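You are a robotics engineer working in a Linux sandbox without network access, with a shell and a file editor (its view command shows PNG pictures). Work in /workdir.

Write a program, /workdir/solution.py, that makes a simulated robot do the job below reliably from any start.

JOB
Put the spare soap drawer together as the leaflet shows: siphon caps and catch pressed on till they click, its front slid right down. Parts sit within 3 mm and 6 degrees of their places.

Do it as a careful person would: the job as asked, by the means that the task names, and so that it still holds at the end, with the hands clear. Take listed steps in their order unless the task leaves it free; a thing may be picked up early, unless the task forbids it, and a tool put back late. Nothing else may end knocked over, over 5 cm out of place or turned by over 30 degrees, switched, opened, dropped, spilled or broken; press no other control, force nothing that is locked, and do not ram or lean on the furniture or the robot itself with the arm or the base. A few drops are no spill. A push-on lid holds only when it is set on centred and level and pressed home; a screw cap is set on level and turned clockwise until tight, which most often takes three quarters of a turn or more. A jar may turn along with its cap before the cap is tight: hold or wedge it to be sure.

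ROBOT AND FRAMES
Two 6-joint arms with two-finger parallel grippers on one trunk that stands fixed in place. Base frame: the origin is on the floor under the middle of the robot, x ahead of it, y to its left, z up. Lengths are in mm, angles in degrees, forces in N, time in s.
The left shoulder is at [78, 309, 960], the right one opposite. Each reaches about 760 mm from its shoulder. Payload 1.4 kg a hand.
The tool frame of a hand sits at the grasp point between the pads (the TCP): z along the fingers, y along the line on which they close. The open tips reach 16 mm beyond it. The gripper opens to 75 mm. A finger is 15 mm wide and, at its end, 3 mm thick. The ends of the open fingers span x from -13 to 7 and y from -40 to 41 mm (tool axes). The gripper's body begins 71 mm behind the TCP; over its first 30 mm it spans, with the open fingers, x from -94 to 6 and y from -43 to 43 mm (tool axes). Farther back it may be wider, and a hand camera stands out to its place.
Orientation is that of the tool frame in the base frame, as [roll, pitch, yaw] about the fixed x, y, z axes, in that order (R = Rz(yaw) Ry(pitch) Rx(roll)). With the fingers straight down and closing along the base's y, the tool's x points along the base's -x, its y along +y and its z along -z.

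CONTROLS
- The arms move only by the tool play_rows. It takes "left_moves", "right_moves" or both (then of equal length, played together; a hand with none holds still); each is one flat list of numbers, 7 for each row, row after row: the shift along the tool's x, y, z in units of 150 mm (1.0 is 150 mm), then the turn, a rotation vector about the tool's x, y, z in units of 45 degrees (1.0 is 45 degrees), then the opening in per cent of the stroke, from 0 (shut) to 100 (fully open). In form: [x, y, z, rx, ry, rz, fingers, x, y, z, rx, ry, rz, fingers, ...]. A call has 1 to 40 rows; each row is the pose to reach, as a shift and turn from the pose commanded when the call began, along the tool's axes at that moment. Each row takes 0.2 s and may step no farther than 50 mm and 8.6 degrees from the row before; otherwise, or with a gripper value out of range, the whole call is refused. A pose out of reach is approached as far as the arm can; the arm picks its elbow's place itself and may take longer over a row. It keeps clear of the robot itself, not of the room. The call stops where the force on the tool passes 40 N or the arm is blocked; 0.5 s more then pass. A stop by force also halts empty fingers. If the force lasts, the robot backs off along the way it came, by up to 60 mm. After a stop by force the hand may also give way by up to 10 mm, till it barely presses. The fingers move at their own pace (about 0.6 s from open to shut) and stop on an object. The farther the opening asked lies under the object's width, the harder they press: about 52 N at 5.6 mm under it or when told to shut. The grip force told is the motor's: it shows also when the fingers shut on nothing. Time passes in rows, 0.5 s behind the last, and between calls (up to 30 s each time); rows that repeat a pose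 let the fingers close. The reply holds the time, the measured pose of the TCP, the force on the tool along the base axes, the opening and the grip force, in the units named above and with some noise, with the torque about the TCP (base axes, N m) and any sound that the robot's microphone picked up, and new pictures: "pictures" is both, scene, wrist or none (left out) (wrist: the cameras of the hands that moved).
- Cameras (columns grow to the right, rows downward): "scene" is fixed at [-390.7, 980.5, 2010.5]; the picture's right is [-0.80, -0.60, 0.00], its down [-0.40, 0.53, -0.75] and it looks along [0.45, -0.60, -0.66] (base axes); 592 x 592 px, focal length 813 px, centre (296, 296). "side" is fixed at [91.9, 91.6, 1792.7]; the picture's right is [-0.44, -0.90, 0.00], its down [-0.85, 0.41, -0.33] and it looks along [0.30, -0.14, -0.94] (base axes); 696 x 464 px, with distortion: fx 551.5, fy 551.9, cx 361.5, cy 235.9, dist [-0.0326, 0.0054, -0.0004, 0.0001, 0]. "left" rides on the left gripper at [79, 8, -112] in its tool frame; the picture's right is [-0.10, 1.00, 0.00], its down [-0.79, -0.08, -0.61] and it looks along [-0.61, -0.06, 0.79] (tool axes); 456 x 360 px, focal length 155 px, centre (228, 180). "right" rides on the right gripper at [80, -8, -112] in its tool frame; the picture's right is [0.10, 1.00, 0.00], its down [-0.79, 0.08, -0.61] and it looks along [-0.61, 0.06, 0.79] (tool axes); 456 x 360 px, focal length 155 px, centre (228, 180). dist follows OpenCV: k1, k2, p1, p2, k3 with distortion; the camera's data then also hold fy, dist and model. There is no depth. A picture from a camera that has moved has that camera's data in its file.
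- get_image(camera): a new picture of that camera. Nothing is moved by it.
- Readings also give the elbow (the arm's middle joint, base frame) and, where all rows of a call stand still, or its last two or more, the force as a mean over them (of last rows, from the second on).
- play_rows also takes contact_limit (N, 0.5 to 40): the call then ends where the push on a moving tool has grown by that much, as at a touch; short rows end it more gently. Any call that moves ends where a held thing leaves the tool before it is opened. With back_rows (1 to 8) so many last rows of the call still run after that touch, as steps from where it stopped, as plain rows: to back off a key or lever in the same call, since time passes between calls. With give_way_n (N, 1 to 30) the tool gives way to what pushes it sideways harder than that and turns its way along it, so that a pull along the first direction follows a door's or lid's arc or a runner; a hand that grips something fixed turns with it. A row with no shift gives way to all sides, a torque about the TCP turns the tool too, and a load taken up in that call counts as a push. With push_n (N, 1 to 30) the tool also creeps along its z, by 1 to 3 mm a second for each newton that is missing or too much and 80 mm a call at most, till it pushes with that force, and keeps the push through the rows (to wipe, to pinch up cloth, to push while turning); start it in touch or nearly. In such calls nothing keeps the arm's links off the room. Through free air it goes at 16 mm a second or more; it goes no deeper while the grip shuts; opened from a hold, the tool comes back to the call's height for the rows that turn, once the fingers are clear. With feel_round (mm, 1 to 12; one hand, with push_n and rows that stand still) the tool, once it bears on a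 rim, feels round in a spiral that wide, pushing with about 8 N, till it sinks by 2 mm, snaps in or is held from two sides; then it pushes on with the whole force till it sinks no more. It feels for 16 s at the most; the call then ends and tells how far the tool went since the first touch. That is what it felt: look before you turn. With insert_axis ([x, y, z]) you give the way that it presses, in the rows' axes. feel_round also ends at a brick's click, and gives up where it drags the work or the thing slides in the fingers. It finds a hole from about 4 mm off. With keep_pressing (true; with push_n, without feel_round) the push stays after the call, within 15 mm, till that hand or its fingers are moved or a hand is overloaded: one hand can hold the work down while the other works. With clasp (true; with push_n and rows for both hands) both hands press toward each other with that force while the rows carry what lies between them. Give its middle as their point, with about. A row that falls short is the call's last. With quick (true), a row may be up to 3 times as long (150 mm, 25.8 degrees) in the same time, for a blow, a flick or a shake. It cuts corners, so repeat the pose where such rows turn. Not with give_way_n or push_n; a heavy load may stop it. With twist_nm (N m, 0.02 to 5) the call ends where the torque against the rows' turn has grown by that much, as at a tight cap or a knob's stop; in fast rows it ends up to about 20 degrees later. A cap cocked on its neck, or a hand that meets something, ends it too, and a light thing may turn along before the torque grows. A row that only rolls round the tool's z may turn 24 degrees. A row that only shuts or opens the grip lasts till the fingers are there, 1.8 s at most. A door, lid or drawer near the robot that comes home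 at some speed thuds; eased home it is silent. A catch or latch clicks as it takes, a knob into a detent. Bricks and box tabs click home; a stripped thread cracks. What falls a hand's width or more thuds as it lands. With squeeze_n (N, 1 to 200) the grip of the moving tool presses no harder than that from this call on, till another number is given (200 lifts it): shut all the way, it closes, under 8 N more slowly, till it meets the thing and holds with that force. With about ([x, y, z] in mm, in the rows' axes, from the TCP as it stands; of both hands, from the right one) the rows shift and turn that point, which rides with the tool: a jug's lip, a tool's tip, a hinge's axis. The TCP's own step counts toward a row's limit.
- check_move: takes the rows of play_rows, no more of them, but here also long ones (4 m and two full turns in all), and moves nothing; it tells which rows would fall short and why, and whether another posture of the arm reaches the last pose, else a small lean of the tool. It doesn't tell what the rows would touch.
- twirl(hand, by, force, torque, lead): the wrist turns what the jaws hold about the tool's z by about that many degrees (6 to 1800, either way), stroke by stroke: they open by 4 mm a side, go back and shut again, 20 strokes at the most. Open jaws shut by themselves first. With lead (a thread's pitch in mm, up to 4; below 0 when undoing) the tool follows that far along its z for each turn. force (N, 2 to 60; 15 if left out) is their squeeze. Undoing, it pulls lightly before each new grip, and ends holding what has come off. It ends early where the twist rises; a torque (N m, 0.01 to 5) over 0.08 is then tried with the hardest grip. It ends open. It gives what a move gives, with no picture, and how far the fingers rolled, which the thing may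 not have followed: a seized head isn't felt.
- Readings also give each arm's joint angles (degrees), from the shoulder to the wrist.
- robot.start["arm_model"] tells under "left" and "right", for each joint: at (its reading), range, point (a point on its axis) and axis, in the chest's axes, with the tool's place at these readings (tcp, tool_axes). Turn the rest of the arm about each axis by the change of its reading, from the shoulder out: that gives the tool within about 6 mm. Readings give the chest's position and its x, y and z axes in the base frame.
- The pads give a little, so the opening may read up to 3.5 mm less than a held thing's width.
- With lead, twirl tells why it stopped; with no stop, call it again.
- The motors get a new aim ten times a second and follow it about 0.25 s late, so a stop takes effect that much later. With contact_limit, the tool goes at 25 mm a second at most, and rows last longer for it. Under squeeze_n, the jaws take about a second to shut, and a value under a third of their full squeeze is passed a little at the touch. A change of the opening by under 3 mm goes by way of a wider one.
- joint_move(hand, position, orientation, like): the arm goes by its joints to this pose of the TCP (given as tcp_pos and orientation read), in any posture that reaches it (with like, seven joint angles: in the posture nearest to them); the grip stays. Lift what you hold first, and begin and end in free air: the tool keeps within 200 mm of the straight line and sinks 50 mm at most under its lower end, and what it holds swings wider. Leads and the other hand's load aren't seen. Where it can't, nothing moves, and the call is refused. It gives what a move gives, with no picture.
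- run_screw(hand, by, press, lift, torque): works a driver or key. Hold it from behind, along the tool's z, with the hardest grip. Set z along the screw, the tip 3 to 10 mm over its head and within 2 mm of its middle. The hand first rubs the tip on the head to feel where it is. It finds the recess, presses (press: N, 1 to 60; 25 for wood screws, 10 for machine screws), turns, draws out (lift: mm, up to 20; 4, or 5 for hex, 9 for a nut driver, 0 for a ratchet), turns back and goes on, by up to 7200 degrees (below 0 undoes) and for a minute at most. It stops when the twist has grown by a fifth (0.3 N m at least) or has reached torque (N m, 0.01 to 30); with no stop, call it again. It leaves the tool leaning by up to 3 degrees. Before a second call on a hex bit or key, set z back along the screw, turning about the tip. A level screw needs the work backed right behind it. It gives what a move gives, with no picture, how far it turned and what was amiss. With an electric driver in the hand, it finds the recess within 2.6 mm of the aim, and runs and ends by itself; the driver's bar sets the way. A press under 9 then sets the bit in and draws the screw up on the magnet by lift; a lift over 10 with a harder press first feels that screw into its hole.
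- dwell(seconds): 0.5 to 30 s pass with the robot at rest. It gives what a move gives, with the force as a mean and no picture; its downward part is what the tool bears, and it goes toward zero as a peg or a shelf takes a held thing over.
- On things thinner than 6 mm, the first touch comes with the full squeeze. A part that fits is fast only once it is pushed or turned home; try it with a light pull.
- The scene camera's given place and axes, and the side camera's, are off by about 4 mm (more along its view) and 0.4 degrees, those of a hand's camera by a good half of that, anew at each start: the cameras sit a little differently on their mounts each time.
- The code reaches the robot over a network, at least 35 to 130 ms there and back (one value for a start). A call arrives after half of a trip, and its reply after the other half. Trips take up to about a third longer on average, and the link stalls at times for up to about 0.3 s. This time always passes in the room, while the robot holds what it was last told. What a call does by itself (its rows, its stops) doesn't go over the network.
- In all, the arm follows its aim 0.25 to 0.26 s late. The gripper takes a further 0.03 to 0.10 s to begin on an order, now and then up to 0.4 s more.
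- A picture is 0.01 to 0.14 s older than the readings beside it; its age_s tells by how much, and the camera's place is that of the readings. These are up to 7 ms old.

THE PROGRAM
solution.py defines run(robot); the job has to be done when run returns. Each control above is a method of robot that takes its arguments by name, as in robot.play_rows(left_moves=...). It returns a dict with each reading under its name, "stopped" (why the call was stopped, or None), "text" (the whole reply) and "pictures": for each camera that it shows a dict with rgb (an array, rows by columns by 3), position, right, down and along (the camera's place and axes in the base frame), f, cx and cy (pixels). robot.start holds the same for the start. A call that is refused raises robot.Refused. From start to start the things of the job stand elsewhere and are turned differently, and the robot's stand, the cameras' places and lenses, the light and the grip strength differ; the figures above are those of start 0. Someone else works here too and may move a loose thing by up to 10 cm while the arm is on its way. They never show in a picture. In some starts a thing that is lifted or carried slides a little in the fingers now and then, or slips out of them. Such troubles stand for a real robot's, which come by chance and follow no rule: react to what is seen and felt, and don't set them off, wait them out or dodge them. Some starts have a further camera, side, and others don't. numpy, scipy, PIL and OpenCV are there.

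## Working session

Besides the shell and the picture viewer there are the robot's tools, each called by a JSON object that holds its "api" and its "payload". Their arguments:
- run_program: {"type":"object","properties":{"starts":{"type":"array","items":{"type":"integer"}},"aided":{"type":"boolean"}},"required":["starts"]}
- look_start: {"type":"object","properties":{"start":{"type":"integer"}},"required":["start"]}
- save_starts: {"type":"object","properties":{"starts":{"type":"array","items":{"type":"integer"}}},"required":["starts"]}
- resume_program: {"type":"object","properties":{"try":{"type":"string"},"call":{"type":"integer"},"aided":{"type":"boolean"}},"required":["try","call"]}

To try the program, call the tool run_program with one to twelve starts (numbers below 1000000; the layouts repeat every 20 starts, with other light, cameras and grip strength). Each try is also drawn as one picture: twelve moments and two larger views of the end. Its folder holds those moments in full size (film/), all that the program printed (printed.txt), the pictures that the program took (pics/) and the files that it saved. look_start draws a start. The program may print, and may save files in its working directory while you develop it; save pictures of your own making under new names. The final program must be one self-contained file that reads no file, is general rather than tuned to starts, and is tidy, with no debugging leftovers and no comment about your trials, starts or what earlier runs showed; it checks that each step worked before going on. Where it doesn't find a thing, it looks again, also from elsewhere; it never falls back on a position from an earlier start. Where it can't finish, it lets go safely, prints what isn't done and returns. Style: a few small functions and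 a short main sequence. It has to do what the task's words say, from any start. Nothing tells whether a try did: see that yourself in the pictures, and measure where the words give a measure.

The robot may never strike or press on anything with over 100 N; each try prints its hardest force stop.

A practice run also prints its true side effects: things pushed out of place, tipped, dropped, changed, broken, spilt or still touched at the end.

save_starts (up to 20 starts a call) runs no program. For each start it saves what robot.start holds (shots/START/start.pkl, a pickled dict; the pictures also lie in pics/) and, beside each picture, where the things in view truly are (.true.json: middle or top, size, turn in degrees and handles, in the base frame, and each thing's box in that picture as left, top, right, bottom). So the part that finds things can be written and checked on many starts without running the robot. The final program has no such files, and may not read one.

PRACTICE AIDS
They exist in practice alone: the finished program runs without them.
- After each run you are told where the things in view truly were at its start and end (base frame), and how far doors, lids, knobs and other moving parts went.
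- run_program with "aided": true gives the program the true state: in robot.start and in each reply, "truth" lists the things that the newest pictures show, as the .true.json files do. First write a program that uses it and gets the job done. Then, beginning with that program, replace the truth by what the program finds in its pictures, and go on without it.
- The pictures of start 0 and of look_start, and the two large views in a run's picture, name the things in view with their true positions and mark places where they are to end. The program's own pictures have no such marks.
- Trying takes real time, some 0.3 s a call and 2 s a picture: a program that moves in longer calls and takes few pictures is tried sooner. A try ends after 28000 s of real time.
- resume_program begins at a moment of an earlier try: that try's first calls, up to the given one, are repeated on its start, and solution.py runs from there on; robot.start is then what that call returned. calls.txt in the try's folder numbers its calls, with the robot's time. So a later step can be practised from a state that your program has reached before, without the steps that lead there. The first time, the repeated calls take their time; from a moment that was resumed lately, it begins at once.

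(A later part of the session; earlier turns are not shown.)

```bash
cd /workdir && cat src/e_arm.py src/f_plan.py
```

```text
class Trouble(Exception):
    """A step did not work out."""


def camera_pose(picture):
    return pose(picture["position"], turn_of(np.transpose([picture[k] for k in ("right", "down", "along")])))


class Arm:
    """One arm with its camera.

    A Kalman filter learns from each picture how the arm differs from its readings: error holds
    six joint offsets, a shift of the shoulder and a nudge of the tool in its own axes."""

    def __init__(self, robot, side, scene):
        self.robot, self.side, self.sign, self.scene = robot, side, 1 if side == "left" else -1, scene
        self.chain = Chain(robot.start["arm_model"][side], robot.start["chest position"])
        self.error, self.covariance = np.zeros(15), doubt(*np.repeat([2, 2, 8, 1, 0.3], 3))
        self.joints, self.opening, self.held, self.grip, self.gripped = None, 75, None, None, None
        self.note(robot.start)
        self.aim = self.joints
        self.mount = self.find_mount(robot.start["pictures"][side])

    def find_mount(self, picture):
        """The camera's pose in the tool frame, from where it shows the fingers."""
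        hand, spread = self.hand(np.eye(4)), doubt(2, 2, 2, 0.25, 0.25, 0.25)
        view = View(picture, inv(self.chain.forward(self.joints)[0]) @ camera_pose(picture), hand)
        best_fit([view], hand[0], pose(rng.normal(0, 3, (12, 3))), spread, 3)
        best_fit([view], hand[0], [pose(hand[0].T[:3, 3])], spread, 3)
        return inv(hand[0].T) @ view.T

    def hand(self, T):
        return [Body(finger_solids(self.width, -self.sign), T), Body(palm_solids(self.width), T)]

    def note(self, reply):
        """Takes in the readings of a reply."""
        turn = Rotation.from_euler("xyz", reply[f"{self.side}_orientation"], degrees=True).as_rotvec(degrees=True)
        joints = self.chain.inverse(pose(reply[f"{self.side}_tcp_pos"], turn))
        if self.joints is not None:
            self.covariance[:6, :6] += np.diag(abs(joints - self.joints) * [1, 1, 1, 1, 9, 1] * 0.04 ** 2)
        self.joints, self.width = joints, reply[f"{self.side}_gripper_width"]
        self.force = np.array(reply[f"{self.side}_contact_force"])
        self.listen(reply)
        self.update()

    def listen(self, reply):
        """A part that clicks is home once it has been heard to."""
        if self.held and self.held.clicks and ("snap" in reply["text"] or "click" in reply["text"]):
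            self.held.seated = True

    def update(self):
        """Works out the tool's true pose T, and moves along what it holds."""
        error = self.error
        self.T = pose(error[6:9]) @ self.chain.forward(self.joints + error[:6])[0] @ pose(error[9:12], error[12:])
        if self.held:
            self.held.T = self.T @ self.grip

    def solve(self, goal):
        """The joint readings at which the tool is truly at goal."""
        error = self.error
        return self.chain.inverse(pose(-error[6:9]) @ goal @ inv(pose(error[9:12], error[12:]))) - error[:6]

    def view(self):
        """Takes a picture."""
        reply, hand = self.robot.get_image(camera=self.side), self.hand(self.T)
        self.listen(reply)
        return View(reply["pictures"][self.side], self.T @ self.mount, self.scene.bodies + hand,
                    hand + [self.held] * bool(self.held))

    def look(self):
        """Takes a picture and finds from the board and the drawer where it was taken from."""
        scene, view = self.scene, self.view()
        expected = view.T
        self.covariance[9:, 9:] += doubt(0.4, 0.4, 0.4, 0.1, 0.1, 0.1)
        J = self.chain.forward(self.joints + self.error[:6], self.mount[:3, 3])[1]
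        H = np.c_[J, np.eye(6, 3), nudge_of(self.T, expected[:3, 3])]
        spread = H @ self.covariance @ H.T
        tries = [(10, expected, scene.drawer.T, None)]
        for slack in (1, 2, 4, 2, 4, 8):
            _, view.T, scene.drawer.T, _ = max(tries, key=lambda result: result[0])
            doubts = {view: spread + doubt(2, 2, 2, 0.7, 0.7, 0.7) * slack ** 2,
                      scene.drawer: doubt(*np.array([1, 1, 0, 0, 0, 0.3]) * slack * scene.jostled + 0.01)}
            shares, merits, left = fit([view], [scene.board, scene.drawer], doubts, 4)
            tries.append((merits.sum(), view.T, scene.drawer.T, left))
            if merits.min() > -2 and shares.max() > 0.65:
                break
        _, view.T, scene.drawer.T, left = max(tries, key=lambda result: result[0])
        if left is not None:
            gain = self.covariance @ H.T @ inv(spread + 3 * left[:6, :6])
            self.error += gain @ change(expected, view.T)
            self.covariance -= gain @ H @ self.covariance
        debug("look", self, view, shares=shares, miss=change(expected, view.T), slack=len(tries) - 1, expected=expected, spread=spread, merits=[t[0] for t in tries])  #DEV
        scene.follow_drawer()
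        self.update()
        view.riders, view.doubt = view.riders[:2], H @ self.covariance @ H.T
        view.T = self.T @ self.mount
        return view

    def rows(self, path):
        """The rows that take the aim along a path of joint readings."""
        steps = inv(self.chain.forward(self.aim)[0]) @ self.chain.forward(np.array(path))[0]
        rows = np.c_[steps[:, :3, 3] / 150, turn_of(steps) / 45, np.full(len(steps), self.opening / 0.75)]
        return {f"{self.side}_moves": rows.ravel().tolist()}

    @functools.cache
    def reaches(self, *tool):
        """Asks the robot whether the arm can come down to a tool pose, given flat, without meeting its body."""
        above, there = self.solve(pose([(0, 0, 120), (-8, 0, -4)]) @ np.reshape(tool, (4, 4)))
        path = [*np.linspace(self.aim, above, 5)[1:], there]
        return np.isfinite(path).all() and "short" not in self.robot.check_move(**self.rows(path))["text"]

    def play(self, path):
        try:
            reply = self.robot.play_rows(**self.rows(path))
        except self.robot.Refused as refusal:
            raise Trouble(f"a move was refused ({refusal})") from refusal
        self.note(reply)
        mishap = reply["stopped"] or "out of reach" * ("out of reach" in reply["text"])
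        leash = 1.8 + 0.4 * norm(self.force)   # more lag than that means that the robot has cut the rows short
        self.aim = self.joints + np.clip(path[-1] - self.joints, -leash, leash) * (not mishap)
        debug("play", self, reply=reply)  #DEV
        if mishap:
            raise Trouble(mishap)

    def sweep(self, joints, pace=25):
        """Moves the aim evenly to these joint readings, by about pace mm a row."""
        ends = self.chain.forward(np.linspace(self.aim, joints, 9))[0]
        steps = change(ends[:-1], ends[1:])
        count = int(8 * max(norm(steps[:, :3], axis=1).max() / pace, norm(steps[:, 3:], axis=1).max() / 7.5)) + 2
        path = np.linspace(self.aim, joints, count + 1)[1:]
        for chunk in np.array_split(path, 1 + count // 22):
            self.play(chunk)

    def reach(self, goal):
        joints = self.solve(goal)
        if not ((joints > self.chain.range[:, 0]) & (joints < self.chain.range[:, 1])).all():
            raise Trouble("out of reach")
        return joints

    def go(self, goal, pace=25):
        self.sweep(self.reach(goal), pace)

    def steer(self, goal, rise=None):
        """Closes most of the gap to goal; with rise, the aim goes up by that much whatever the gap in height.

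        In free air the aim skips the play that friction gives the shoulder when it reverses."""
        step = np.clip(0.7 * change(self.T, goal), -8, 8)
        step[2] = step[2] if rise is None else rise
        turns = self.reach(nudged(self.T, step)) - self.joints
        lag = (self.aim - self.joints)[1]
        if abs(turns[1]) > 0.08 and -0.7 < lag < 1 and self.force[2] < 3:
            turns[1] += max(0.35 - lag, 0) if turns[1] > 0 else -0.7 - lag
        self.play(np.linspace(self.aim, self.aim + turns, 5)[1:])

    def settle(self, goal, within=0.4):
        """Brings the tool to goal through free air, more exactly sideways than in height.

        Every move ends a little at random, so the demands are eased from step to step."""
        for step in range(12):
            gap, slack = change(self.T, goal), within + 0.02 * step ** 2
            there = norm(gap[:2]) < slack and abs(gap[2]) < 1 + slack and norm(gap[3:]) < 1.5 * slack
            if there or (self.force[2] > 7 and gap[2] < 0):
                break
            self.steer(goal)
        debug("settle", self, gap=change(self.T, goal), steps=step)  #DEV
        if norm(change(self.T, goal)[:3]) > 4:
            raise Trouble("the hand is caught on something")

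    def lower(self, path, end, force=4, stride=4):
        """Follows the poses path(height) down to end, till the tool bears with that force, or till a click.

        Gives the height reached."""
        height, stalls = self.T[2, 3] - path(0)[2, 3], 0
        while height > end + 0.7 and stalls < 8 + 2 * min(self.force[2], force) and not (self.held and self.held.seated):
            step, before = np.clip((height - end) / 2, 1.5, stride), height
            self.steer(path(height - step), -step)
            height = self.T[2, 3] - path(0)[2, 3]
            stalls = max(0, stalls + 1 - 3 * (before - height) / step)
            if self.force[2] > force and (before - height < step / 2 or self.force[2] > force + 8):
                break
        return height

    def ease(self):
        """Takes the pressure off."""
        self.sweep(self.joints, 6)

    def set_opening(self, opening):
        self.opening = opening
        self.play([self.aim] * 5)


# ---------------------------------------------------------------- planning

GAP = 6          # room between an open finger and the part
HEADROOM = 100   # height over the board at which things are carried
UNEVEN = [box(xs, ys, (-1, 20), SLATE) for xs, ys in (   # where the drawer and the parts' stands take up the board
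    ((-80, 110), (-150, 150)), ((-85, 95), (-240, -165)), ((-90, -10), (160, 300)))]


class Scene:
    """What is known of the work. The surroundings are the bench and the room that the leaflet may take."""

    def __init__(self):
        self.board, self.drawer, self.parts = Body(board_solids()), Body(drawer_solids()), make_parts()
        self.surroundings = Body([box((-200, 600), (-520, 520), (-50, -10), WOOD),
                                  box((178, 400), (-300, 300), (-10, 280), WHITE)])
        self.bodies = [self.board, self.drawer, *self.parts, Body(PLINTH, np.eye(4))]
        self.jostled = 0.5

    def slots(self, part):
        """The poses of a part in its seat and, if it has one, in its holder."""
        return [self.drawer.T @ part.seat] + ([] if part.holder is None else [self.board.T @ part.holder])

    def follow_drawer(self):
        """Moves the seated parts along with the drawer."""
        for part in self.parts:
            if part.seated:
                part.T = self.drawer.T @ part.seat

    def obstacles(self, part):
        return [body for body in [self.surroundings] + self.bodies if body.T is not None and body is not part]


def aloft(scene, tool, points):
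    """The tool's pose raised or lowered till the lowest of these points of it is at carrying height."""
    return raised(tool, scene.board.T[2, 3] + HEADROOM - apply(tool, points)[:, 2].min())


def strain(arm, tools):
    """How near the arm comes to its joints' limits at each tool pose; inf where it can't get there."""
    joints = arm.solve(tools)
    margin = np.nan_to_num(np.minimum(joints - arm.chain.range[:, 0], arm.chain.range[:, 1] - joints))
    margin[:, 2] -= 20   # near full stretch the elbow's last degrees give no reach
    return np.where(margin.min(1) > 4, (5 / np.maximum(margin, 1)).sum(1), np.inf)


def holds(arm, part, T, among=None):
    """The ways for an arm to hold a part that stands at T: cost and tool pose by the number of the grasp."""
    among = range(len(part.grasps)) if among is None else among
    ways = [(k, T @ twin @ part.grasps[k].T) for k in among for twin in part.twins]
    ways = [(k, tool) for k, tool in ways if tool[2, 2] < -0.6]
    if not ways:
        return {}
    tools, best = np.array([tool for _, tool in ways]), {}
    obstacles = [Body(part.solids, T)] + arm.scene.obstacles(part)
    lifted = raised(tools, arm.scene.board.T[2, 3] + HEADROOM - apply(T, part.corners)[:, 2].min())
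    costs = strain(arm, tools) + strain(arm, lifted) + 15 * (tools[:, 2, 0] + 0.1) ** 2
    for failed in part.failed:
        costs += 3 * np.exp(-(norm(change(failed, tools), axis=1) / 20) ** 2)
    for i in np.argsort(costs)[:np.isfinite(costs).sum()]:
        k, tool = ways[i]
        points, room = hand_points(part.grasps[k].width + 2 * GAP)
        if k not in best and all((body.clearance(apply(tool, points)) > room).all() for body in obstacles):
            best[k] = costs[i] + part.grasps[k].cost, tool
    return best


Move = namedtuple("Move", "cost arm grasp start end")


def best_move(arms, part, starts, ends, limit=np.inf):
    """The cheapest way to carry a part between two places, given each arm's holds at both; or None."""
    moves = [Move(start[k][0] + end[k][0], arm, part.grasps[k], start[k][1], end[k][1])
             for arm, start, end in zip(arms, starts, ends) for k in start if k in end]
    for move in sorted(moves, key=lambda move: move.cost):
        if move.cost < limit and all(tool[0, 3] > 340 or move.arm.reaches(*tool.flat) for tool in move[3:]):
            return move


def resting_places(scene, part):
    """Poses on the board or the bench where the part can stand clear of everything."""
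    edges = np.concatenate([apply(body.T, wire(body.solids, 8)) for body in scene.obstacles(part)])
    body, outline, uneven = Body(part.solids), wire(part.solids, 20), Body(UNEVEN, scene.board.T)
    for y in rng.uniform(-440, 440, 300):
        for x, yaw in rng.uniform((-150, 0), (120, 360), (150, 2)):
            body.T = scene.board.T @ pose((x, y, level_at(x, y)), (0, 0, yaw))
            if body.T[0, 3] > 280 and uneven.clearance(apply(body.T, outline)).min() > 0:
                if (body.clearance(edges[norm(edges - body.T[:3, 3], axis=1) < 130]) > 9).all():
                    yield body.T
                    break


def plan(arms, part):
    """The next move for a part, and whether it ends in the seat or else on the board, for a new grasp."""
    scene = arms[0].scene
    starts, ends = ([holds(arm, part, T) for arm in arms] for T in (part.T, scene.drawer.T @ part.seat))
    direct = best_move(arms, part, starts, ends)
    cost, best = (direct.cost, (direct, True)) if direct else (np.inf, None)
    useful = sorted(set().union(*starts, *ends))
    for count, T in enumerate(resting_places(scene, part) if cost > 14 else ()):
        stops = [holds(arm, part, T, useful) for arm in arms]
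        first = best_move(arms, part, starts, stops, cost - 4)
        second = first and best_move(arms, part, stops, ends, cost - 4 - first.cost)
        if second:
            cost, best = first.cost + second.cost + 4, (first, False)
        if count > (40 if best else 150):
            break
    if not best:
        raise Trouble("no grasp brings it to its place")
    return best
```

```bash
cd /workdir && cat src/g_steps.py
```

```text
# ---------------------------------------------------------------- steps

STATIONS = [((10, 210, 15, 10), (-30, 260, 0, -8), (0, 310, -35, 10)),
            ((30, 90, -25, 10), (-30, 60, -10, -8), (-50, 190, 10, 10)),
            ((30, 300, 30, 10), (-30, 370, 10, -8), (20, 400, -20, 10))]
OFFSETS = [(0, 0), (0, 0), (1.4, 0), (-1.4, 0), (0, 1.4), (0, -1.4), (2.8, 0), (-2.8, 0)]   # along the view, across it


def watching(x, y, z, yaw, tilt=10):
    """A tool pose with the fingers down, tilted a little ahead, and the camera looking that way."""
    return pose((x, y, z), (0, 0, yaw)) @ pose(turn=(0, 180 - tilt, 0))


def travel(arm, tool):
    """Goes over a tool pose at carrying height, unless the arm is over it already."""
    points = hand_points(75)[0]
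    if arm.held:
        points = np.r_[points, apply(arm.grip, arm.held.corners)]
    if norm(np.delete(change(arm.T, tool), 2)) > 12:
        up, over = (aloft(arm.scene, T, points) for T in (arm.T, tool))
        if up[2, 3] > arm.T[2, 3] + 10:
            arm.go(up, 15)
        arm.go(raised(over, max(0, tool[2, 3] - over[2, 3])))


def park(arm):
    goal = watching(260, 430 * arm.sign, 960, 25 * arm.sign)
    if norm(change(arm.T, goal)[:3]) > 60:
        with suppress(Trouble):
            if arm.T[2, 3] < 900:
                travel(arm, goal)
        arm.go(goal, 35)


def find_board(arm):
    """Finds the board with the drawer on it. It lies level and square before the robot."""
    scene, whole = arm.scene, Body(board_solids() + drawer_solids())
    places = np.array(list(itertools.product(np.linspace(330, 490, 4), np.linspace(-130, 70, 5), [730])))
    seen = []
    for x, y, yaw in ((350, -120, 10), (320, -30, 15), (340, -220, 20), (360, -70, -10), (400, -100, 0), (280, -120, 0)):
        arm.go(watching(x, y, 930, yaw))
        view = arm.view()
        view.scene = view.scene + [whole]
        lever = nudge_of(pose(view.T[:3, 3]), places.mean(0))
        share = best_fit([view], whole, pose(rng.normal(places, (10, 10, 0))), lever @ doubt(22, 22, 8, 3, 3, 3) @ lever.T, 4)
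        middle = arm.T[:3, 3] - (inv(whole.T) @ arm.T)[:3, 3]
        debug("note", arm, what=f"board {share:.2f}")  #DEV
        if share > 0.65 or share > 0.48 and any(norm(middle - earlier) < 15 for earlier in seen):
            scene.board.T = scene.drawer.T = scene.surroundings.T = pose(middle)
            for part in scene.parts:
                part.T = None if part.holder is None else scene.board.T @ part.holder
            return arm.look()
        seen.append(middle)
    raise Trouble("the work board was not found")


def survey(arms, parts):
    """Looks for those of the parts whose place is unknown, from ever new sides."""
    for stations, arm in itertools.product(STATIONS, arms):
        missing, board, views = [part for part in parts if part.T is None], arm.scene.board.T, []
        if not missing:
            return
        arm.opening = 75
        for x, y, yaw, tilt in stations:
            arm.go(board @ watching(x, y * arm.sign, 165, yaw * arm.sign, tilt))
            views.append(arm.look())
            views[-1].scene = views[-1].scene + [arm.scene.surroundings]
        for part in missing:
            find(views, part, arm.scene, bool(part.failed) or stations is not STATIONS[0])
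        park(arm)


def confirm(arm, part):
    """Looks whether the part still is where it was."""
    view, before = arm.look(), part.T
    lever = nudge_of(pose(view.T[:3, 3]), before[:3, 3])
    spread = part.doubt + lever @ view.doubt @ lever.T
    share = best_fit([view], part, [before], spread)
    if share < 0.6 and part.doubt is not FIXED:
        share = best_fit([view], part, [part.T, before, before], spread + LOOSE)
    debug("refit", None, view, part=part, shares=[share])  #DEV
    if share < (0.3 if part.doubt is FIXED else 0.42) or norm(change(before, part.T)[:3]) > 15:
        raise Trouble("it is not where it was")


def sharpen(arm, part):
    """Improves the part's pose from close by, if enough of it can be seen."""
    view, before = arm.view(), part.T
    share = best_fit([view], part, [before], part.doubt / 9 + doubt(0.8, 0.8, 0.8, 0.2, 0.2, 0.2), 1)
    debug("look", arm, view, shares=[1, 1], miss=np.zeros(6), slack=0)  #DEV
    debug("refit", None, view, part=part, shares=[share], moved=change(before, part.T))  #DEV
    if share < 0.55:
        part.T = before


def check_grip(arm):
    """Looks how the held part sits in the fingers: much as it was gripped, or else slid down and turned."""
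    view, part, results = arm.look(), arm.held, []
    for slide, spreads, handicap in ((0, (2, 0.5, 0.7, 0.3, 0.5, 0.3), 0), (6, (1.2, 0.5, 1.5, 0.5, 6, 0.5), 0.1)):
        part.T = start = raised(arm.T @ arm.gripped, -slide)
        lever = nudge_of(upright(arm.T), start[:3, 3])
        spread = lever @ doubt(*spreads) @ lever.T + doubt(0, 0, 0, 0, 0, 4 * part.clicks)   # round parts can spin
        share = fit([view], [part], {part: spread}, 1).shares[0]
        step = change(start, part.T)
        results.append((share - handicap - 0.01 * step @ inv(spread) @ step, inv(arm.T) @ part.T))
        shares = [share] if not slide else shares + [share]  #DEV
    arm.grip = max(results, key=lambda result: result[0])[1]
    debug("grip", arm, slip=change(arm.gripped, arm.grip), wide=change(arm.gripped, results[1][1]), shares=shares, slid=arm.grip is results[1][1])  #DEV
    if arm.grip is results[1][1]:
        arm.gripped = arm.grip
    arm.update()
    debug("refit", None, view, part=part, shares=[shares[arm.grip is results[1][1]]])  #DEV


def pick(part, move):
    """Comes down on the part in the plane of the fingers, grips it and lifts it."""
    arm, tool = move.arm, inv(part.T) @ move.start
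    up = (0, 0, 1) - move.start[2, 1] * move.start[:3, 1]
    clear = apply(part.T, part.corners)[:, 2].max() + 20 - move.start[2, 3]

    def path(height):
        return pose(up * height / up[2]) @ part.T @ tool

    arm.opening = min(75, move.grasp.width + 2 * GAP)
    travel(arm, move.start)
    arm.go(path(clear + 20))
    confirm(arm, part)
    arm.go(path(clear + 2), 6)
    arm.settle(path(clear + 2), 1.2)
    if arm.lower(path, 5, stride=6) > 8:
        raise Trouble("a finger came down on something")
    sharpen(arm, part)
    arm.settle(path(4), 1)
    arm.lower(path, 0)
    arm.settle(path(0))
    off = change(np.eye(4), inv(path(0)) @ arm.T) * [1, 0, 1, 0, 1, 0]
    arm.set_opening(0)
    debug("shut", arm, off=off)  #DEV
    if not max(move.grasp.width - 4.5, 1.2) < arm.width < move.grasp.width + 1:
        raise Trouble("the fingers missed it")
    arm.held = part
    arm.grip = arm.gripped = inv(move.grasp.T @ pose(off[:3], off[3:]))
    arm.go(raised(arm.T, 30), 5)


def release(arm):
    arm.held = None
    arm.set_opening(arm.opening or min(75, arm.width + 1 + 2 * GAP))
    arm.go(raised(arm.T, 45), 6)


def set_down(arm, place):
    """Puts the held part down in that pose."""
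    def path(height):
        return raised(place @ inv(arm.grip), height)

    travel(arm, path(0))
    arm.go(path(30), 15)
    check_grip(arm)
    arm.lower(path, -4, 3)
    arm.ease()
    part = arm.held
    release(arm)
    part.T = place


def insert(arm, seat):
    """Slides the held part down into its seat. Where it catches on the way, it is tried a little aside."""
    part, scene = arm.held, arm.scene
    place, aside = inv(scene.drawer.T) @ seat, (0, 0)

    def path(height):
        tool = scene.drawer.T @ place @ inv(arm.grip)
        return pose(upright(tool)[:3, :3] @ (*aside, height)) @ tool

    travel(arm, path(0))
    arm.go(path(part.stroke + 28), 15)
    check_grip(arm)
    arm.lower(path, part.stroke + 5)
    for aside in OFFSETS:
        arm.settle(path(part.stroke + 5), 0.8)
        check_grip(arm)
        arm.settle(path(part.stroke + 4), 0.3)
        scene.jostled = 1.5
        if arm.lower(path, -6, 5, 3) < part.stroke / 3 + 2:
            arm.lower(path, -10, part.push, 3)
        arm.ease()
        height = arm.T[2, 3] - path(0)[2, 3]
        debug("stop", arm, left=height, gap=change(path(0), arm.T), click=part.seated)  #DEV
        if part.seated if part.clicks else height < part.leeway:
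            return release(arm)
        arm.go(raised(arm.T, max(5, part.stroke + 8 - height)), 3)
    raise Trouble("it does not go in")


def check_seat(arm, part):
    """Looks whether the part has stayed in its seat."""
    view, scene = arm.look(), arm.scene
    share = best_fit([view], part, [scene.drawer.T @ part.seat], doubt(1, 1, 1, 1, 1, 1))
    debug("refit", None, view, part=part, shares=[share])  #DEV
    debug("seated", arm, off=change(scene.drawer.T @ part.seat, part.T))  #DEV
    part.seated, scene.jostled = part.seated or share > 0.45, 0.5
    if not part.seated:
        raise Trouble("it is not seen in its place")


def recover(arm, origin):
    """Frees the hand after a mishap. A loose part that it still holds goes back to where it came from."""
    for place in (origin, origin, None):
        with suppress(Trouble):
            arm.ease()
            loose = arm.held and arm.width > 1 and not arm.held.seated
            return set_down(arm, place) if loose and place is not None else release(arm)


def assemble(arms, part):
    """Brings one part into its seat, by way of a stop where it needs a new grasp."""
    for _ in range(9):
        arms[0].scene.follow_drawer()
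        for arm in arms:
            park(arm)
        survey(arms, [part])
        if part.seated:
            return
        if part.T is None:
            raise Trouble(f"the {part.name} was not found")
        move, last = plan(arms, part)
        debug("plan", move.arm, name=part.name, last=last, cost=move.cost)  #DEV
        origin, end = (tool @ inv(move.grasp.T) for tool in (move.start, move.end))
        try:
            pick(part, move)
            if last:
                insert(move.arm, end)
                check_seat(move.arm, part)
            else:
                set_down(move.arm, end)
                part.doubt = STANDING
        except Trouble as trouble:
            debug("trouble", move.arm, why=str(trouble))  #DEV
            recover(move.arm, origin)
            part.failed.append(move.start)
            part.T = None
            arms = sorted(arms, key=lambda arm: arm is not move.arm)
    raise Trouble(f"the {part.name} would not go into its place")


def run(robot):
    robot = Spy(robot)  #DEV
    scene = Scene()
    arms = [Arm(robot, side, scene) for side in ("right", "left")]
    try:
        park(arms[1])
        find_board(arms[0])
        survey(arms, scene.parts)
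        for part in scene.parts:
            assemble(arms, part)
    except Trouble as trouble:
        print(f"Stopped: {trouble}. Not fitted:", ", ".join(part.name for part in scene.parts if not part.seated))
    except Exception: print(traceback.format_exc())  #DEV
    finally: dump()  #DEV
    for arm in arms:
        with suppress(Trouble):
            park(arm)
```

```bash
cd /workdir && cat src/c_vision.py src/c_zfind.py src/d_chain.py
```

```text
# ---------------------------------------------------------------- seeing

class View:
    """One picture, with its camera's pose T and the bodies that are expected in it; riders move with it."""

    def __init__(self, picture, T, scene, riders=()):
        self.rgb, self.scene, self.riders, self._T, self.doubt = picture["rgb"], scene, riders, T, None
        self.f, self.centre = picture["f"], np.array([picture["cx"], picture["cy"]])
        self.size = np.array(self.rgb.shape[1::-1])
        self.smooth = cv2.GaussianBlur(self.rgb.astype(np.float32), (0, 0), 0.6)
        self.slopes = [cv2.Scharr(self.smooth, -1, *d, scale=1 / 32) for d in ((1, 0), (0, 1))]
        sharp, soft = (np.hypot(*[cv2.GaussianBlur(s[..., 1], (0, 0), k) for s in self.slopes]) for k in (0.1, 1))
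        crest = (soft > 8) & (soft >= cv2.dilate(soft, np.ones((3, 3))))
        self.blur = np.clip(np.percentile(sharp[crest] / soft[crest], 30) ** 2 - 1, 0.3, 1.6) ** -0.5

    @property
    def T(self):
        return self._T

    @T.setter
    def T(self, T):
        for body in self.riders:
            body.T = T @ inv(self._T) @ body.T
        self._T = T

    def project(self, points):
        local = apply(inv(self.T), points)
        return local[..., :2] / np.maximum(local[..., 2:], 1) * self.f + self.centre

    def rays(self, pixels):
        return np.c_[(pixels - self.centre) / self.f, np.ones(len(pixels))]

    def cast(self, pixels, scene):
        """Face label, inverse depth and colour of what each pixel should show."""
        rays, (u, v) = self.rays(pixels).T, pixels.T.copy()
        label, near, colour = np.zeros(len(u), int), np.zeros(len(u)), np.tile(WOOD, (len(u), 1))
        for index, body in enumerate((body for body in scene if body.T is not None), 1):
            eye = inv(body.T) @ self.T
            starts = np.cumsum([0] + [len(solid.corners) for solid in body.solids[:-1]])
            outline = self.project(apply(body.T, body.corners))
            bounds = zip(np.minimum.reduceat(outline, starts), np.maximum.reduceat(outline, starts))
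            for solid, ((u0, v0), (u1, v1)) in zip(body.solids, bounds):
                inside = np.flatnonzero((u > u0) & (u < u1) & (v > v0) & (v < v1))
                planes = solid.planes @ eye
                front = planes[:, 3] > 0
                if len(inside) and front.any():
                    depth = -(planes[:, :3] / (planes[:, 3:] + 1e-9)) @ rays[:, inside]
                    entry = depth[front].min(0)
                    hit = entry > np.maximum(depth[~front].max(0), near[inside])
                    face, inside = np.flatnonzero(front)[depth[front][:, hit].argmin(0)], inside[hit]
                    label[inside], near[inside] = solid.faces[face] ^ (64 * index), entry[hit]
                    colour[inside] = solid.colours[face]
        return label, near, colour

    def edge_points(self, body, spacing, source=None):
        """Points on the visible edges of a body, with their normals in the picture."""
        ends, eye = [], inv(body.T) @ self.T[:, 3]
        for k, solid in enumerate(body.solids):
            a, b, left, right = solid.edges.T
            front = solid.planes @ eye > 0
            shown = (front[left] != front[right]) | (front[left] & (solid.faces[left] != solid.faces[right]))
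            ends.append(np.stack([solid.corners[a[shown]], solid.corners[b[shown]]], 1))
            if source is not None: source.append(np.c_[np.full(shown.sum(), k), a[shown], b[shown]])  #DEV
        ends = apply(body.T, np.concatenate(ends))
        lengths = norm(np.diff(self.project(ends), axis=1)[:, 0], axis=1)
        counts = np.clip(lengths / spacing + np.arange(len(ends)) * 0.618 % 1, 0, 150).astype(int)
        edge = np.repeat(np.arange(len(ends)), counts)
        along = (np.concatenate([np.arange(n) for n in counts]) + 0.5) / counts[edge]
        spans = ends[edge, 1] - ends[edge, 0]
        points = ends[edge, 0] + along[:, None] * spans
        pixels, depth = self.project(points), apply(inv(self.T), points)[:, 2]
        normals = (self.project(points + 1e-3 * spans) - pixels)[:, ::-1] * [1, -1]
        normals /= norm(normals, axis=1, keepdims=True) + 1e-12
        keep = np.flatnonzero((depth > 20) & ((pixels > 5) & (pixels < self.size - 5)).all(1))
        sides = np.concatenate([pixels[keep] + s * normals[keep] for s in (-0.05, 0.05)])
        label, near = (x.reshape(2, -1) for x in self.cast(sides, self.scene)[:2])
        keep = keep[(label[0] != label[1]) & (near.min(0) * (depth[keep] - 1) < 1)]
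        if source is not None: source[:] = [np.concatenate(source)[edge[keep]], along[keep]]  #DEV
        return points[keep], normals[keep]

    def edge_scores(self, points, normals, shifts):
        """How well the picture, shifted along each normal, shows the run of faces expected there."""
        n, pixels, across = len(points), self.project(points), np.arange(-3.375, 3.4, 0.25)
        label, _, colour = self.cast((pixels[:, None] + across[:, None] * normals[:, None]).reshape(-1, 2), self.scene)
        places = np.where(np.diff(label.reshape(n, -1)) != 0, across[1:] - 0.125, np.inf)
        nearest = np.arange(n)[:, None], np.abs(places).argsort(1)[:, :3]
        places, contrast = places[nearest], np.diff(colour.reshape(n, -1, 3), axis=1)[nearest]
        contrast = contrast - 0.8 * contrast.mean(2, keepdims=True)
        used = np.isfinite(places)
        places = np.where(used, places, 0)
        where = pixels[:, None, None] + (places[..., None] + shifts)[..., None] * normals[:, None, None] - 0.5
        where = where.reshape(n, -1, 2).astype(np.float32)
        slope = sum(cv2.remap(s, where, None, cv2.INTER_CUBIC) * normals[:, k, None, None]
                    for k, s in enumerate(self.slopes)).reshape(n, 3, -1, 3)
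        agrees = used[..., None] & ((slope * contrast[:, :, None]).sum(3) >= 0)
        slope = (slope * agrees[..., None]).reshape(n, 3, -1)
        overlap = np.exp(-0.5 * ((places[:, None] - places[..., None]) / self.blur) ** 2)
        overlap = overlap * used[:, None] * used[..., None] + 0.05 * np.eye(3)
        energy = (slope * (inv(overlap) @ slope)).reshape(n, 3, len(shifts), 3).sum((1, 3))
        return np.sqrt(energy / 3), 1 / used.sum(1).clip(1)

    def jacobian(self, points, normals, origin):
        """Pixels that each edge moves along its normal for each mm and degree of a nudge about origin."""
        local = apply(inv(self.T), points)
        pull = np.c_[normals, -(normals * local[:, :2]).sum(1) / local[:, 2]] * self.f / local[:, 2:]
        pull = pull @ self.T[:3, :3].T
        return np.c_[pull, np.radians(np.cross(points - origin, pull))]


def best_peaks(scores, shifts, expected, width):
    """Place and strength of the likeliest peak in each row of scores."""
    middle = scores[:, 1:-1]
    peak = (middle >= scores[:, :-2]) & (middle > scores[:, 2:])
    merit = peak * middle / (middle + 8) * np.exp(-0.5 * ((shifts[1:-1] - expected[:, None]) / width) ** 2)
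    row, k = np.arange(len(scores)), merit.argmax(1) + 1
    before, top, after = scores[row, k - 1], scores[row, k], scores[row, k + 1]
    fraction = np.clip(0.5 * (before - after) / np.minimum(before - 2 * top + after, -1e-6), -0.5, 0.5)
    return shifts[k] + fraction * (shifts[1] - shifts[0]), top * (merit.max(1) > 0)


def rough_step(J, scores, share, shifts, covariance):
    """Draws ever narrower clouds of steps and gives the one that puts most edges on edges."""
    merit = (scores ** 2 / (scores ** 2 + 100) * share[:, None]).astype(np.float32)
    root, rows = np.linalg.cholesky(covariance), np.arange(len(J)) * len(shifts)
    best = rng.normal(size=(60, len(root)))
    for width in np.geomspace(max(shifts[-1] / 6, 0.8), 0.5, 6):
        table = gaussian_filter1d(merit, 2 * width, axis=1, mode="constant")
        table[:, [0, -1]] = table.mean(1, keepdims=True)
        spread = np.linalg.cholesky(np.cov(best.T) + 1e-6 * np.eye(len(root)))
        draws = best[rng.integers(len(best), size=1200)] + 0.7 * rng.normal(size=(1200, len(root))) @ spread.T
        index = np.clip(2 * (draws @ (J @ root).T - shifts[0]) + 0.5, 0, len(shifts) - 1).astype(int)
        total = table.ravel()[rows + index].sum(1) - 0.3 * (draws ** 2).sum(1)
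        best = draws[np.argsort(-total)[:60]]
    return root @ best[0]


Fit = namedtuple("Fit", "shares merits covariance")


def fit(views, bodies, doubts, spacing=1.5):
    """Moves the view or bodies named in doubts till the edges of the bodies lie on those in the pictures.

    Gives for each body the share of its edges that do and by how many points that beats half, and the doubt left."""
    starts, covariance = {mover: mover.T for mover in doubts}, block_diag(*doubts.values())
    prior, narrowing = inv(covariance), 1
    for _ in range(6):
        edges = [(view, body, *view.edge_points(body, spacing)) for view in views for body in bodies]
        edges = [edge for edge in edges if len(edge[2])]
        if sum(len(points) for _, _, points, _ in edges) < 10:
            return Fit(np.zeros(len(bodies)), np.full(len(bodies), -np.inf), covariance)
        J = np.block([[view.jacobian(points, normals, mover.T[:3, 3]) * ((mover is body) - (mover is view))
                       for mover in doubts] for view, body, points, normals in edges])
        reach = np.clip(np.ceil(3 * narrowing * np.percentile(((J @ covariance) * J).sum(1), 80) ** 0.5), 3, 30)
        shifts = np.arange(-reach, reach + 0.1, 0.5)
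        scores, share = map(np.concatenate, zip(*[view.edge_scores(*edge, shifts) for view, _, *edge in edges]))
        back = np.concatenate([change(mover.T, start) for mover, start in starts.items()])
        step = rough_step(J, scores, share, shifts, covariance * narrowing ** 2) if reach > 3 else 0 * back
        for width in np.geomspace(1.5, 0.7, 5):
            found, strength = best_peaks(scores, shifts, J @ step, width)
            miss = (found - J @ step) / width
            weight = share * strength ** 2 / (strength ** 2 + 9) / (1 + (miss / 0.6) ** 2) ** 2 / width ** 2
            left = inv((J.T * weight) @ J + prior)
            step = left @ (J.T @ (weight * found) + prior @ back)
        for mover, part in zip(doubts, step.reshape(-1, 6)):
            mover.T = nudged(mover.T, part)
        moved = np.percentile(abs(J @ step), 90)
        if moved < 0.6:
            break
        narrowing *= min(0.5, moved / reach)
    owner = np.concatenate([[bodies.index(body)] * len(points) for _, body, points, _ in edges])
    matched = (abs(found - J @ step) < 0.7) & (strength > 1.5)
    hits, counts = (np.bincount(owner, weights, len(bodies)) for weights in (matched, None))
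    return Fit(hits / (counts + 5), hits - counts / 2, left)


# ---------------------------------------------------------------- finding

def tone(rgb):
    """Two measures of hue and one of brightness, each in units of its usual scatter."""
    return np.log(np.float32(rgb) + 4) @ np.float32([[12, 0, 0], [-12, -12, 4], [0, 12, 0]])


def likeness(tones, *colours):
    """From 0 to 1: how surely each tone is one of these colours rather than another of the palette."""
    distance = np.stack([((tones - shade) ** 2).sum(-1) for shade in tone(PALETTE)])
    weight = np.exp(0.5 * (distance.min(0) - distance))
    return weight[[PALETTE.index(colour) for colour in colours]].sum(0) / weight.sum(0)


@functools.lru_cache(3)
def balanced_tones(view):
    """The tones of a picture with its colour cast taken out, by the wood of the bench."""
    tones = tone(view.smooth)
    wood = np.r_[tones[likeness(tones, WOOD) > 0.5], [tone(WOOD)]]
    return tones - np.median(wood, 0) + tone(WOOD)


def stands_out(views, part):
    """The share of the part's visible surface that looks more like it than like what would be seen behind it."""
    votes = [np.ones(10)]
    for view in views:
        pixels = np.mgrid[0:view.size[0]:2, 0:view.size[1]:2].T.reshape(-1, 2)
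        pixels = pixels[view.cast(pixels + 0.5, [part])[1] > 0]
        own, behind = (tone(view.cast(pixels + 0.5, scene)[2]) for scene in
                       (view.scene, [body for body in view.scene if body is not part]))
        seen, way = balanced_tones(view)[pixels[:, 1], pixels[:, 0]] - behind, own - behind
        votes.append(((seen * way).sum(1) > 0.3 * (way * way).sum(1))[norm(way, axis=1) > 2])
    return np.concatenate(votes).mean()


class Clues:
    """How much each pixel of a view speaks for a thing of this colour; what the scene explains says nothing."""

    def __init__(self, view, colour):
        self.view, tones = view, balanced_tones(view)
        own, possible = likeness(tones, colour), likeness(tones, *(GREYS if colour in GREYS else [colour]))
        grid = np.mgrid[1:view.size[0]:2, 1:view.size[1]:2].T
        label, _, expected = (x.reshape(*grid.shape[:2], -1) for x in view.cast(grid.reshape(-1, 2), view.scene))
        alike = (likeness(tone(expected), colour) > 0.5) | (expected == BLACK).all(2)
        outline = cv2.morphologyEx(np.float32(label % 9973), cv2.MORPH_GRADIENT, np.ones((2, 2))) > 0
        self.shown, unknown = (1 - cv2.dilate(cv2.resize(np.float32(mask), view.size), np.ones((3, 3)))
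                               for mask in (alike, outline))
        self.faces = np.array([0.3 * own + 0.4 * (possible - 1), own - 0.4]) * self.shown
        self.telling, self.possible = self.shown * unknown, possible
        slopes = np.array([norm(np.cos(angle) * view.slopes[0] + np.sin(angle) * view.slopes[1], axis=2)
                           for angle in np.arange(8) * np.pi / 8], np.float32)
        top = slopes.max(0) + 1e-3
        strength = top ** 2 / (top ** 2 + (1 + view.smooth.mean(2) / 18) ** 2)
        self.sharp = (slopes / top) ** 8 * strength * cv2.dilate(possible, np.ones((5, 5))) * self.telling
        self.lure = (self.sharp.max(0) * cv2.dilate(own + 0.05, np.ones((5, 5)))).astype(float) ** 2 + 1e-9

    def coloured(self, points):
        """The share of these points that have the colour, where nothing else explains it."""
        pixels = np.float32(self.view.project(points))[None]
        return cv2.remap(self.possible * self.shown, pixels, None, cv2.INTER_NEAREST).mean()

    def propose(self, sketch, rests):
        """Slides each resting pose along till one of its edges lies on a promising pixel."""
        view, n = self.view, len(rests)
        row, column = np.divmod(rng.choice(self.lure.size, n, p=self.lure.ravel() / self.lure.sum()), view.size[0])
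        rays = view.rays(np.c_[column, row] + 0.5) @ view.T[:3, :3].T
        points = (rests[:, :3] @ np.c_[rng.choice(sketch.points, n), np.ones(n)][..., None])[..., 0] - view.T[:3, 3]
        return pose(rays * points[:, 2:] / np.minimum(rays[:, 2:], -0.2) - points) @ rests

    def judge(self, sketch, poses, blur):
        """For each pose, how much of the colour and of the edges it explains, give or take blur pixels."""
        view, local = self.view, np.float32(inv(self.view.T) @ poses)

        def seen(image, layer, points):
            pixels = view.f * points[:, :2] / np.maximum(points[:, 2:], 20) + view.centre[:, None]
            u, v = np.clip(pixels, 0, view.size[:, None] - 1).astype(int).transpose(1, 0, 2)
            return image[layer, v, u] * (u > 0) * (v > 0) * (u < view.size[0] - 1) * (v < view.size[1] - 1)

        points, spans, left, right, spots, normals = (local[:, :3, :3] @ np.float32(vectors.T) for vectors in (
            sketch.points, sketch.spans, sketch.left, sketch.right, sketch.spots, sketch.normals))
        points, spots = points + local[:, :3, 3:], spots + local[:, :3, 3:]
        left, right = (left * points).sum(1) < 0, (right * points).sum(1) < 0
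        du, dv = (view.f * (spans - spans[:, 2:] * points / points[:, 2:]) / points[:, 2:]).transpose(1, 0, 2)[:2]
        length = np.hypot(du, dv) * ((left != right) | (left & sketch.creased))
        area = sketch.area * np.maximum(-(normals * spots).sum(1), 0) * view.f ** 2 / np.maximum(spots[:, 2], 20) ** 3
        edges = np.array([cv2.GaussianBlur(cv2.dilate(layer, np.ones((2 * blur - 1,) * 2)), (0, 0), blur / 2)
                          for layer in self.sharp]) - 0.15 * self.telling
        direction, lit = np.rint(np.arctan2(du, -dv) * 8 / np.pi) % 8, poses[:, 2, :3] @ sketch.normals.T > 0.7
        return (length * seen(edges, direction.astype(int), points) + area * seen(self.faces, 1 * lit, spots) / 6).sum(1)


class Sketch:
    """A thin sample of the edges and faces of solids, by which thousands of poses are judged at once."""

    def __init__(self, solids, count=150):
        edges, faces = [], []
        for solid in solids:
            edges += [[*solid.corners[[a, b]], *solid.planes[[i, j], :3],
                       [solid.faces[i] != solid.faces[j] or solid.planes[[i, j], 2].max() == 1] * 3]
                      for a, b, i, j in solid.edges]
            hull = ConvexHull(solid.corners)
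            faces += [[*solid.corners[k], plane[:3]] for k, plane in zip(hull.simplices, hull.equations)]
        edges, faces = np.array(edges), np.array(faces)
        lengths = norm(edges[:, 1] - edges[:, 0], axis=1)
        areas = norm(np.cross(faces[:, 1] - faces[:, 0], faces[:, 2] - faces[:, 0]), axis=1) / 2
        edges, faces = (x[np.searchsorted(size.cumsum(), (np.arange(count) + 0.5) / count * size.sum())]
                        for x, size in ((edges, lengths), (faces, areas)))
        spans = edges[:, 1] - edges[:, 0]
        self.points = edges[:, 0] + rng.random((count, 1)) * spans
        self.spans = spans / norm(spans, axis=1, keepdims=True) * lengths.sum() / count
        self.left, self.right, self.creased = edges[:, 2], edges[:, 3], edges[:, 4, 0] > 0
        self.spots = (rng.dirichlet((1, 1, 1), count)[..., None] * faces[:, :3]).sum(1)
        self.normals, self.area = faces[:, 3], areas.sum() / count


def guesses(clues, body, rests, allowed):
    """A few distinct poses that explain the clues well. They are bred from these resting poses."""
    sketch = Sketch(body.solids)
    scale = np.repeat([1, 40 / norm(sketch.points, axis=1).max()], 3) * [2, 2, 0.7, 0.7, 0.7, 3]

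    def judge(poses, blur):
        return sum(clue.judge(sketch, poses, blur) for clue in clues) - 1e6 * ~allowed(poses[:, :3, 3])

    poses = np.concatenate([clue.propose(sketch, rests) for clue in clues])
    poses = poses[allowed(poses[:, :3, 3])]
    if len(poses) < 40:
        return []
    poses = poses[np.argsort(-judge(poses, 5))[:40]]
    for blur in (5, 5, 4, 4, 3, 3, 2, 2, 1, 1, 1):
        steps = rng.normal(size=(40, 40, 6)) * rng.random((40, 40, 1)) * scale * blur
        steps[:, 0] = 0
        brood = pose(turn=steps[..., 3:].reshape(-1, 3)).reshape(40, 40, 4, 4) @ poses[:, None]
        brood[..., :3, 3] = poses[:, None, :3, 3] + steps[..., :3]
        scores = judge(brood.reshape(-1, 4, 4), blur).reshape(40, 40)
        poses = brood[np.arange(40), scores.argmax(1)]
    distinct = []
    for T in poses[np.argsort(-scores.max(1))]:
        new = all(body.apart(T, other) > 7 for other in distinct)
        if new and max(clue.coloured(apply(T, sketch.spots)) for clue in clues) > 0.5:
            distinct.append(T)
    return distinct[:6]


def best_fit(views, body, poses, spread=LOOSE, spacing=1.5):
    """Fits the body from each of these poses and leaves it at the best. Gives the share of its edges that fit."""
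    results = [(-np.inf, 0, None)]
    for body.T in list(poses):
        (share,), (merit,), _ = fit(views, [body], {body: spread}, spacing)
        phantom = isinstance(body, Part) and stands_out(views, body) < 0.4
        results.append((-1e6, 0, body.T) if phantom or not share else (merit, share, body.T))
    _, share, body.T = max(results, key=lambda result: result[0])
    return share


def lying_poses(body, n):
    """Random ways for a body to lie on a side of its hull, at height 0."""
    hull = ConvexHull(body.corners)
    a, b, c = body.corners[hull.simplices.T]
    areas = norm(np.cross(b - a, c - a), axis=1)
    sides = [pose((0, 0, -plane[3]), Rotation.align_vectors([0, 0, -1], plane[:3])[0].as_rotvec(degrees=True))
             for plane in hull.equations]
    return rng.choice(sides, n, p=areas / areas.sum())


def find(views, part, scene, fallen):
    """Looks for a part near the cameras, standing and, if it may have fallen, lying. Its pose stays None if it fails."""
    board, middle, n = scene.board.T, np.mean([view.T[:2, 3] for view in views], 0) + (60, 0), 5000
    half_turn = pose((part.corners.min(0) + part.corners.max(0)) * (1, 1, 0), (0, 0, 180))

    def allowed(places):
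        on_bench = (abs(places - board[:3, 3] - (-25, 0, 30)) < (205, 500, 50)).all(1)
        return on_bench & (norm(places[:, :2] - middle, axis=1) < 320)

    clues, poses = [Clues(view, part.colour) for view in views], scene.slots(part) * bool(part.failed)
    for rests in [np.eye(4)] + [lying_poses(part, n)] * fallen:
        levels, yaws = board[2, 3] + rng.choice([-10, 0, 0], n), rng.uniform(0, 360, n)
        poses += guesses(clues, part, pose(np.outer(levels, (0, 0, 1)), np.outer(yaws, (0, 0, 1))) @ rests, allowed)
    share = best_fit(views, part, poses) and best_fit(views, part, [part.T, part.T @ half_turn])
    if share > 0.5:
        come_to_rest(views, part, scene, share)
    else:
        part.T = None
    debug("find", None, views[-1], part=part, share=share, n=len(poses))  #DEV


def come_to_rest(views, part, scene, share):
    """Takes a part to sit in a slot or to stand level if that fits about as well as the pose that was found."""
    found, slots = part.T, scene.slots(part)
    x, y, _ = found[:3, 3] - scene.board.T[:3, 3]
    level = raised(upright(found), scene.board.T[2, 3] + level_at(x, y) - found[2, 3])
    part.seated = not part.clicks and part.apart(found, slots[0]) < 3
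    for place, part.doubt, within in [(slot, FIXED, 4) for slot in slots] + [(level, STANDING, 12)]:
        if part.apart(found, place) < within and best_fit(views, part, [place], 4 * part.doubt) > share - 0.15:
            return
    part.T, part.doubt = found, LOOSE


# ---------------------------------------------------------------- arms

class Chain:
    """The kinematics of one arm. It takes single postures and poses as well as stacks of them."""

    def __init__(self, model, chest):
        turning = np.any(model["axis"], axis=1)
        self.at, self.range, self.axes = (np.array(model[key])[turning] for key in ("at", "range", "axis"))
        self.points = np.array(model["point"])[turning] + chest
        self.tool = pose(np.add(model["tcp"], chest), turn_of(np.transpose(model["tool_axes"])))

    def forward(self, joints, point=(0, 0, 0)):
        """The tool's pose, and the nudge that a degree of each joint gives to a point of the tool."""
        T, axes, pivots = np.eye(4), [], []
        for angle, pivot, axis in zip((joints - self.at).T, self.points, self.axes):
            T = T @ pose(pivot, np.multiply.outer(angle, axis)) @ pose(-pivot)
            axes.append(T[..., :3, :3] @ axis)
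            pivots.append(T[..., :3, :] @ [*pivot, 1])
        T = T @ self.tool
        shifts = np.radians(np.cross(axes, T[..., :3, :] @ [*point, 1] - pivots))
        return T, np.moveaxis(np.concatenate([shifts, axes], -1), 0, -1)

    def inverse(self, goal):
        """Joint angles that give the tool this pose; nan where there are none."""
        joints = np.tile([0, 30, 100, 40, 90, 0.0], goal.shape[:-2] + (1,))
        for _ in range(14):
            T, J = self.forward(joints)
            step = np.linalg.solve(J + 1e-9 * np.eye(6), change(T, goal)[..., None])[..., 0]
            size = abs(step[..., :5]).max(-1, keepdims=True)
            joints = (joints + step / np.maximum(1, size / 30) + 180) % 360 - 180
            if size.max() < 0.01:
                break
        return np.where(size < 0.1, joints, np.nan)
```

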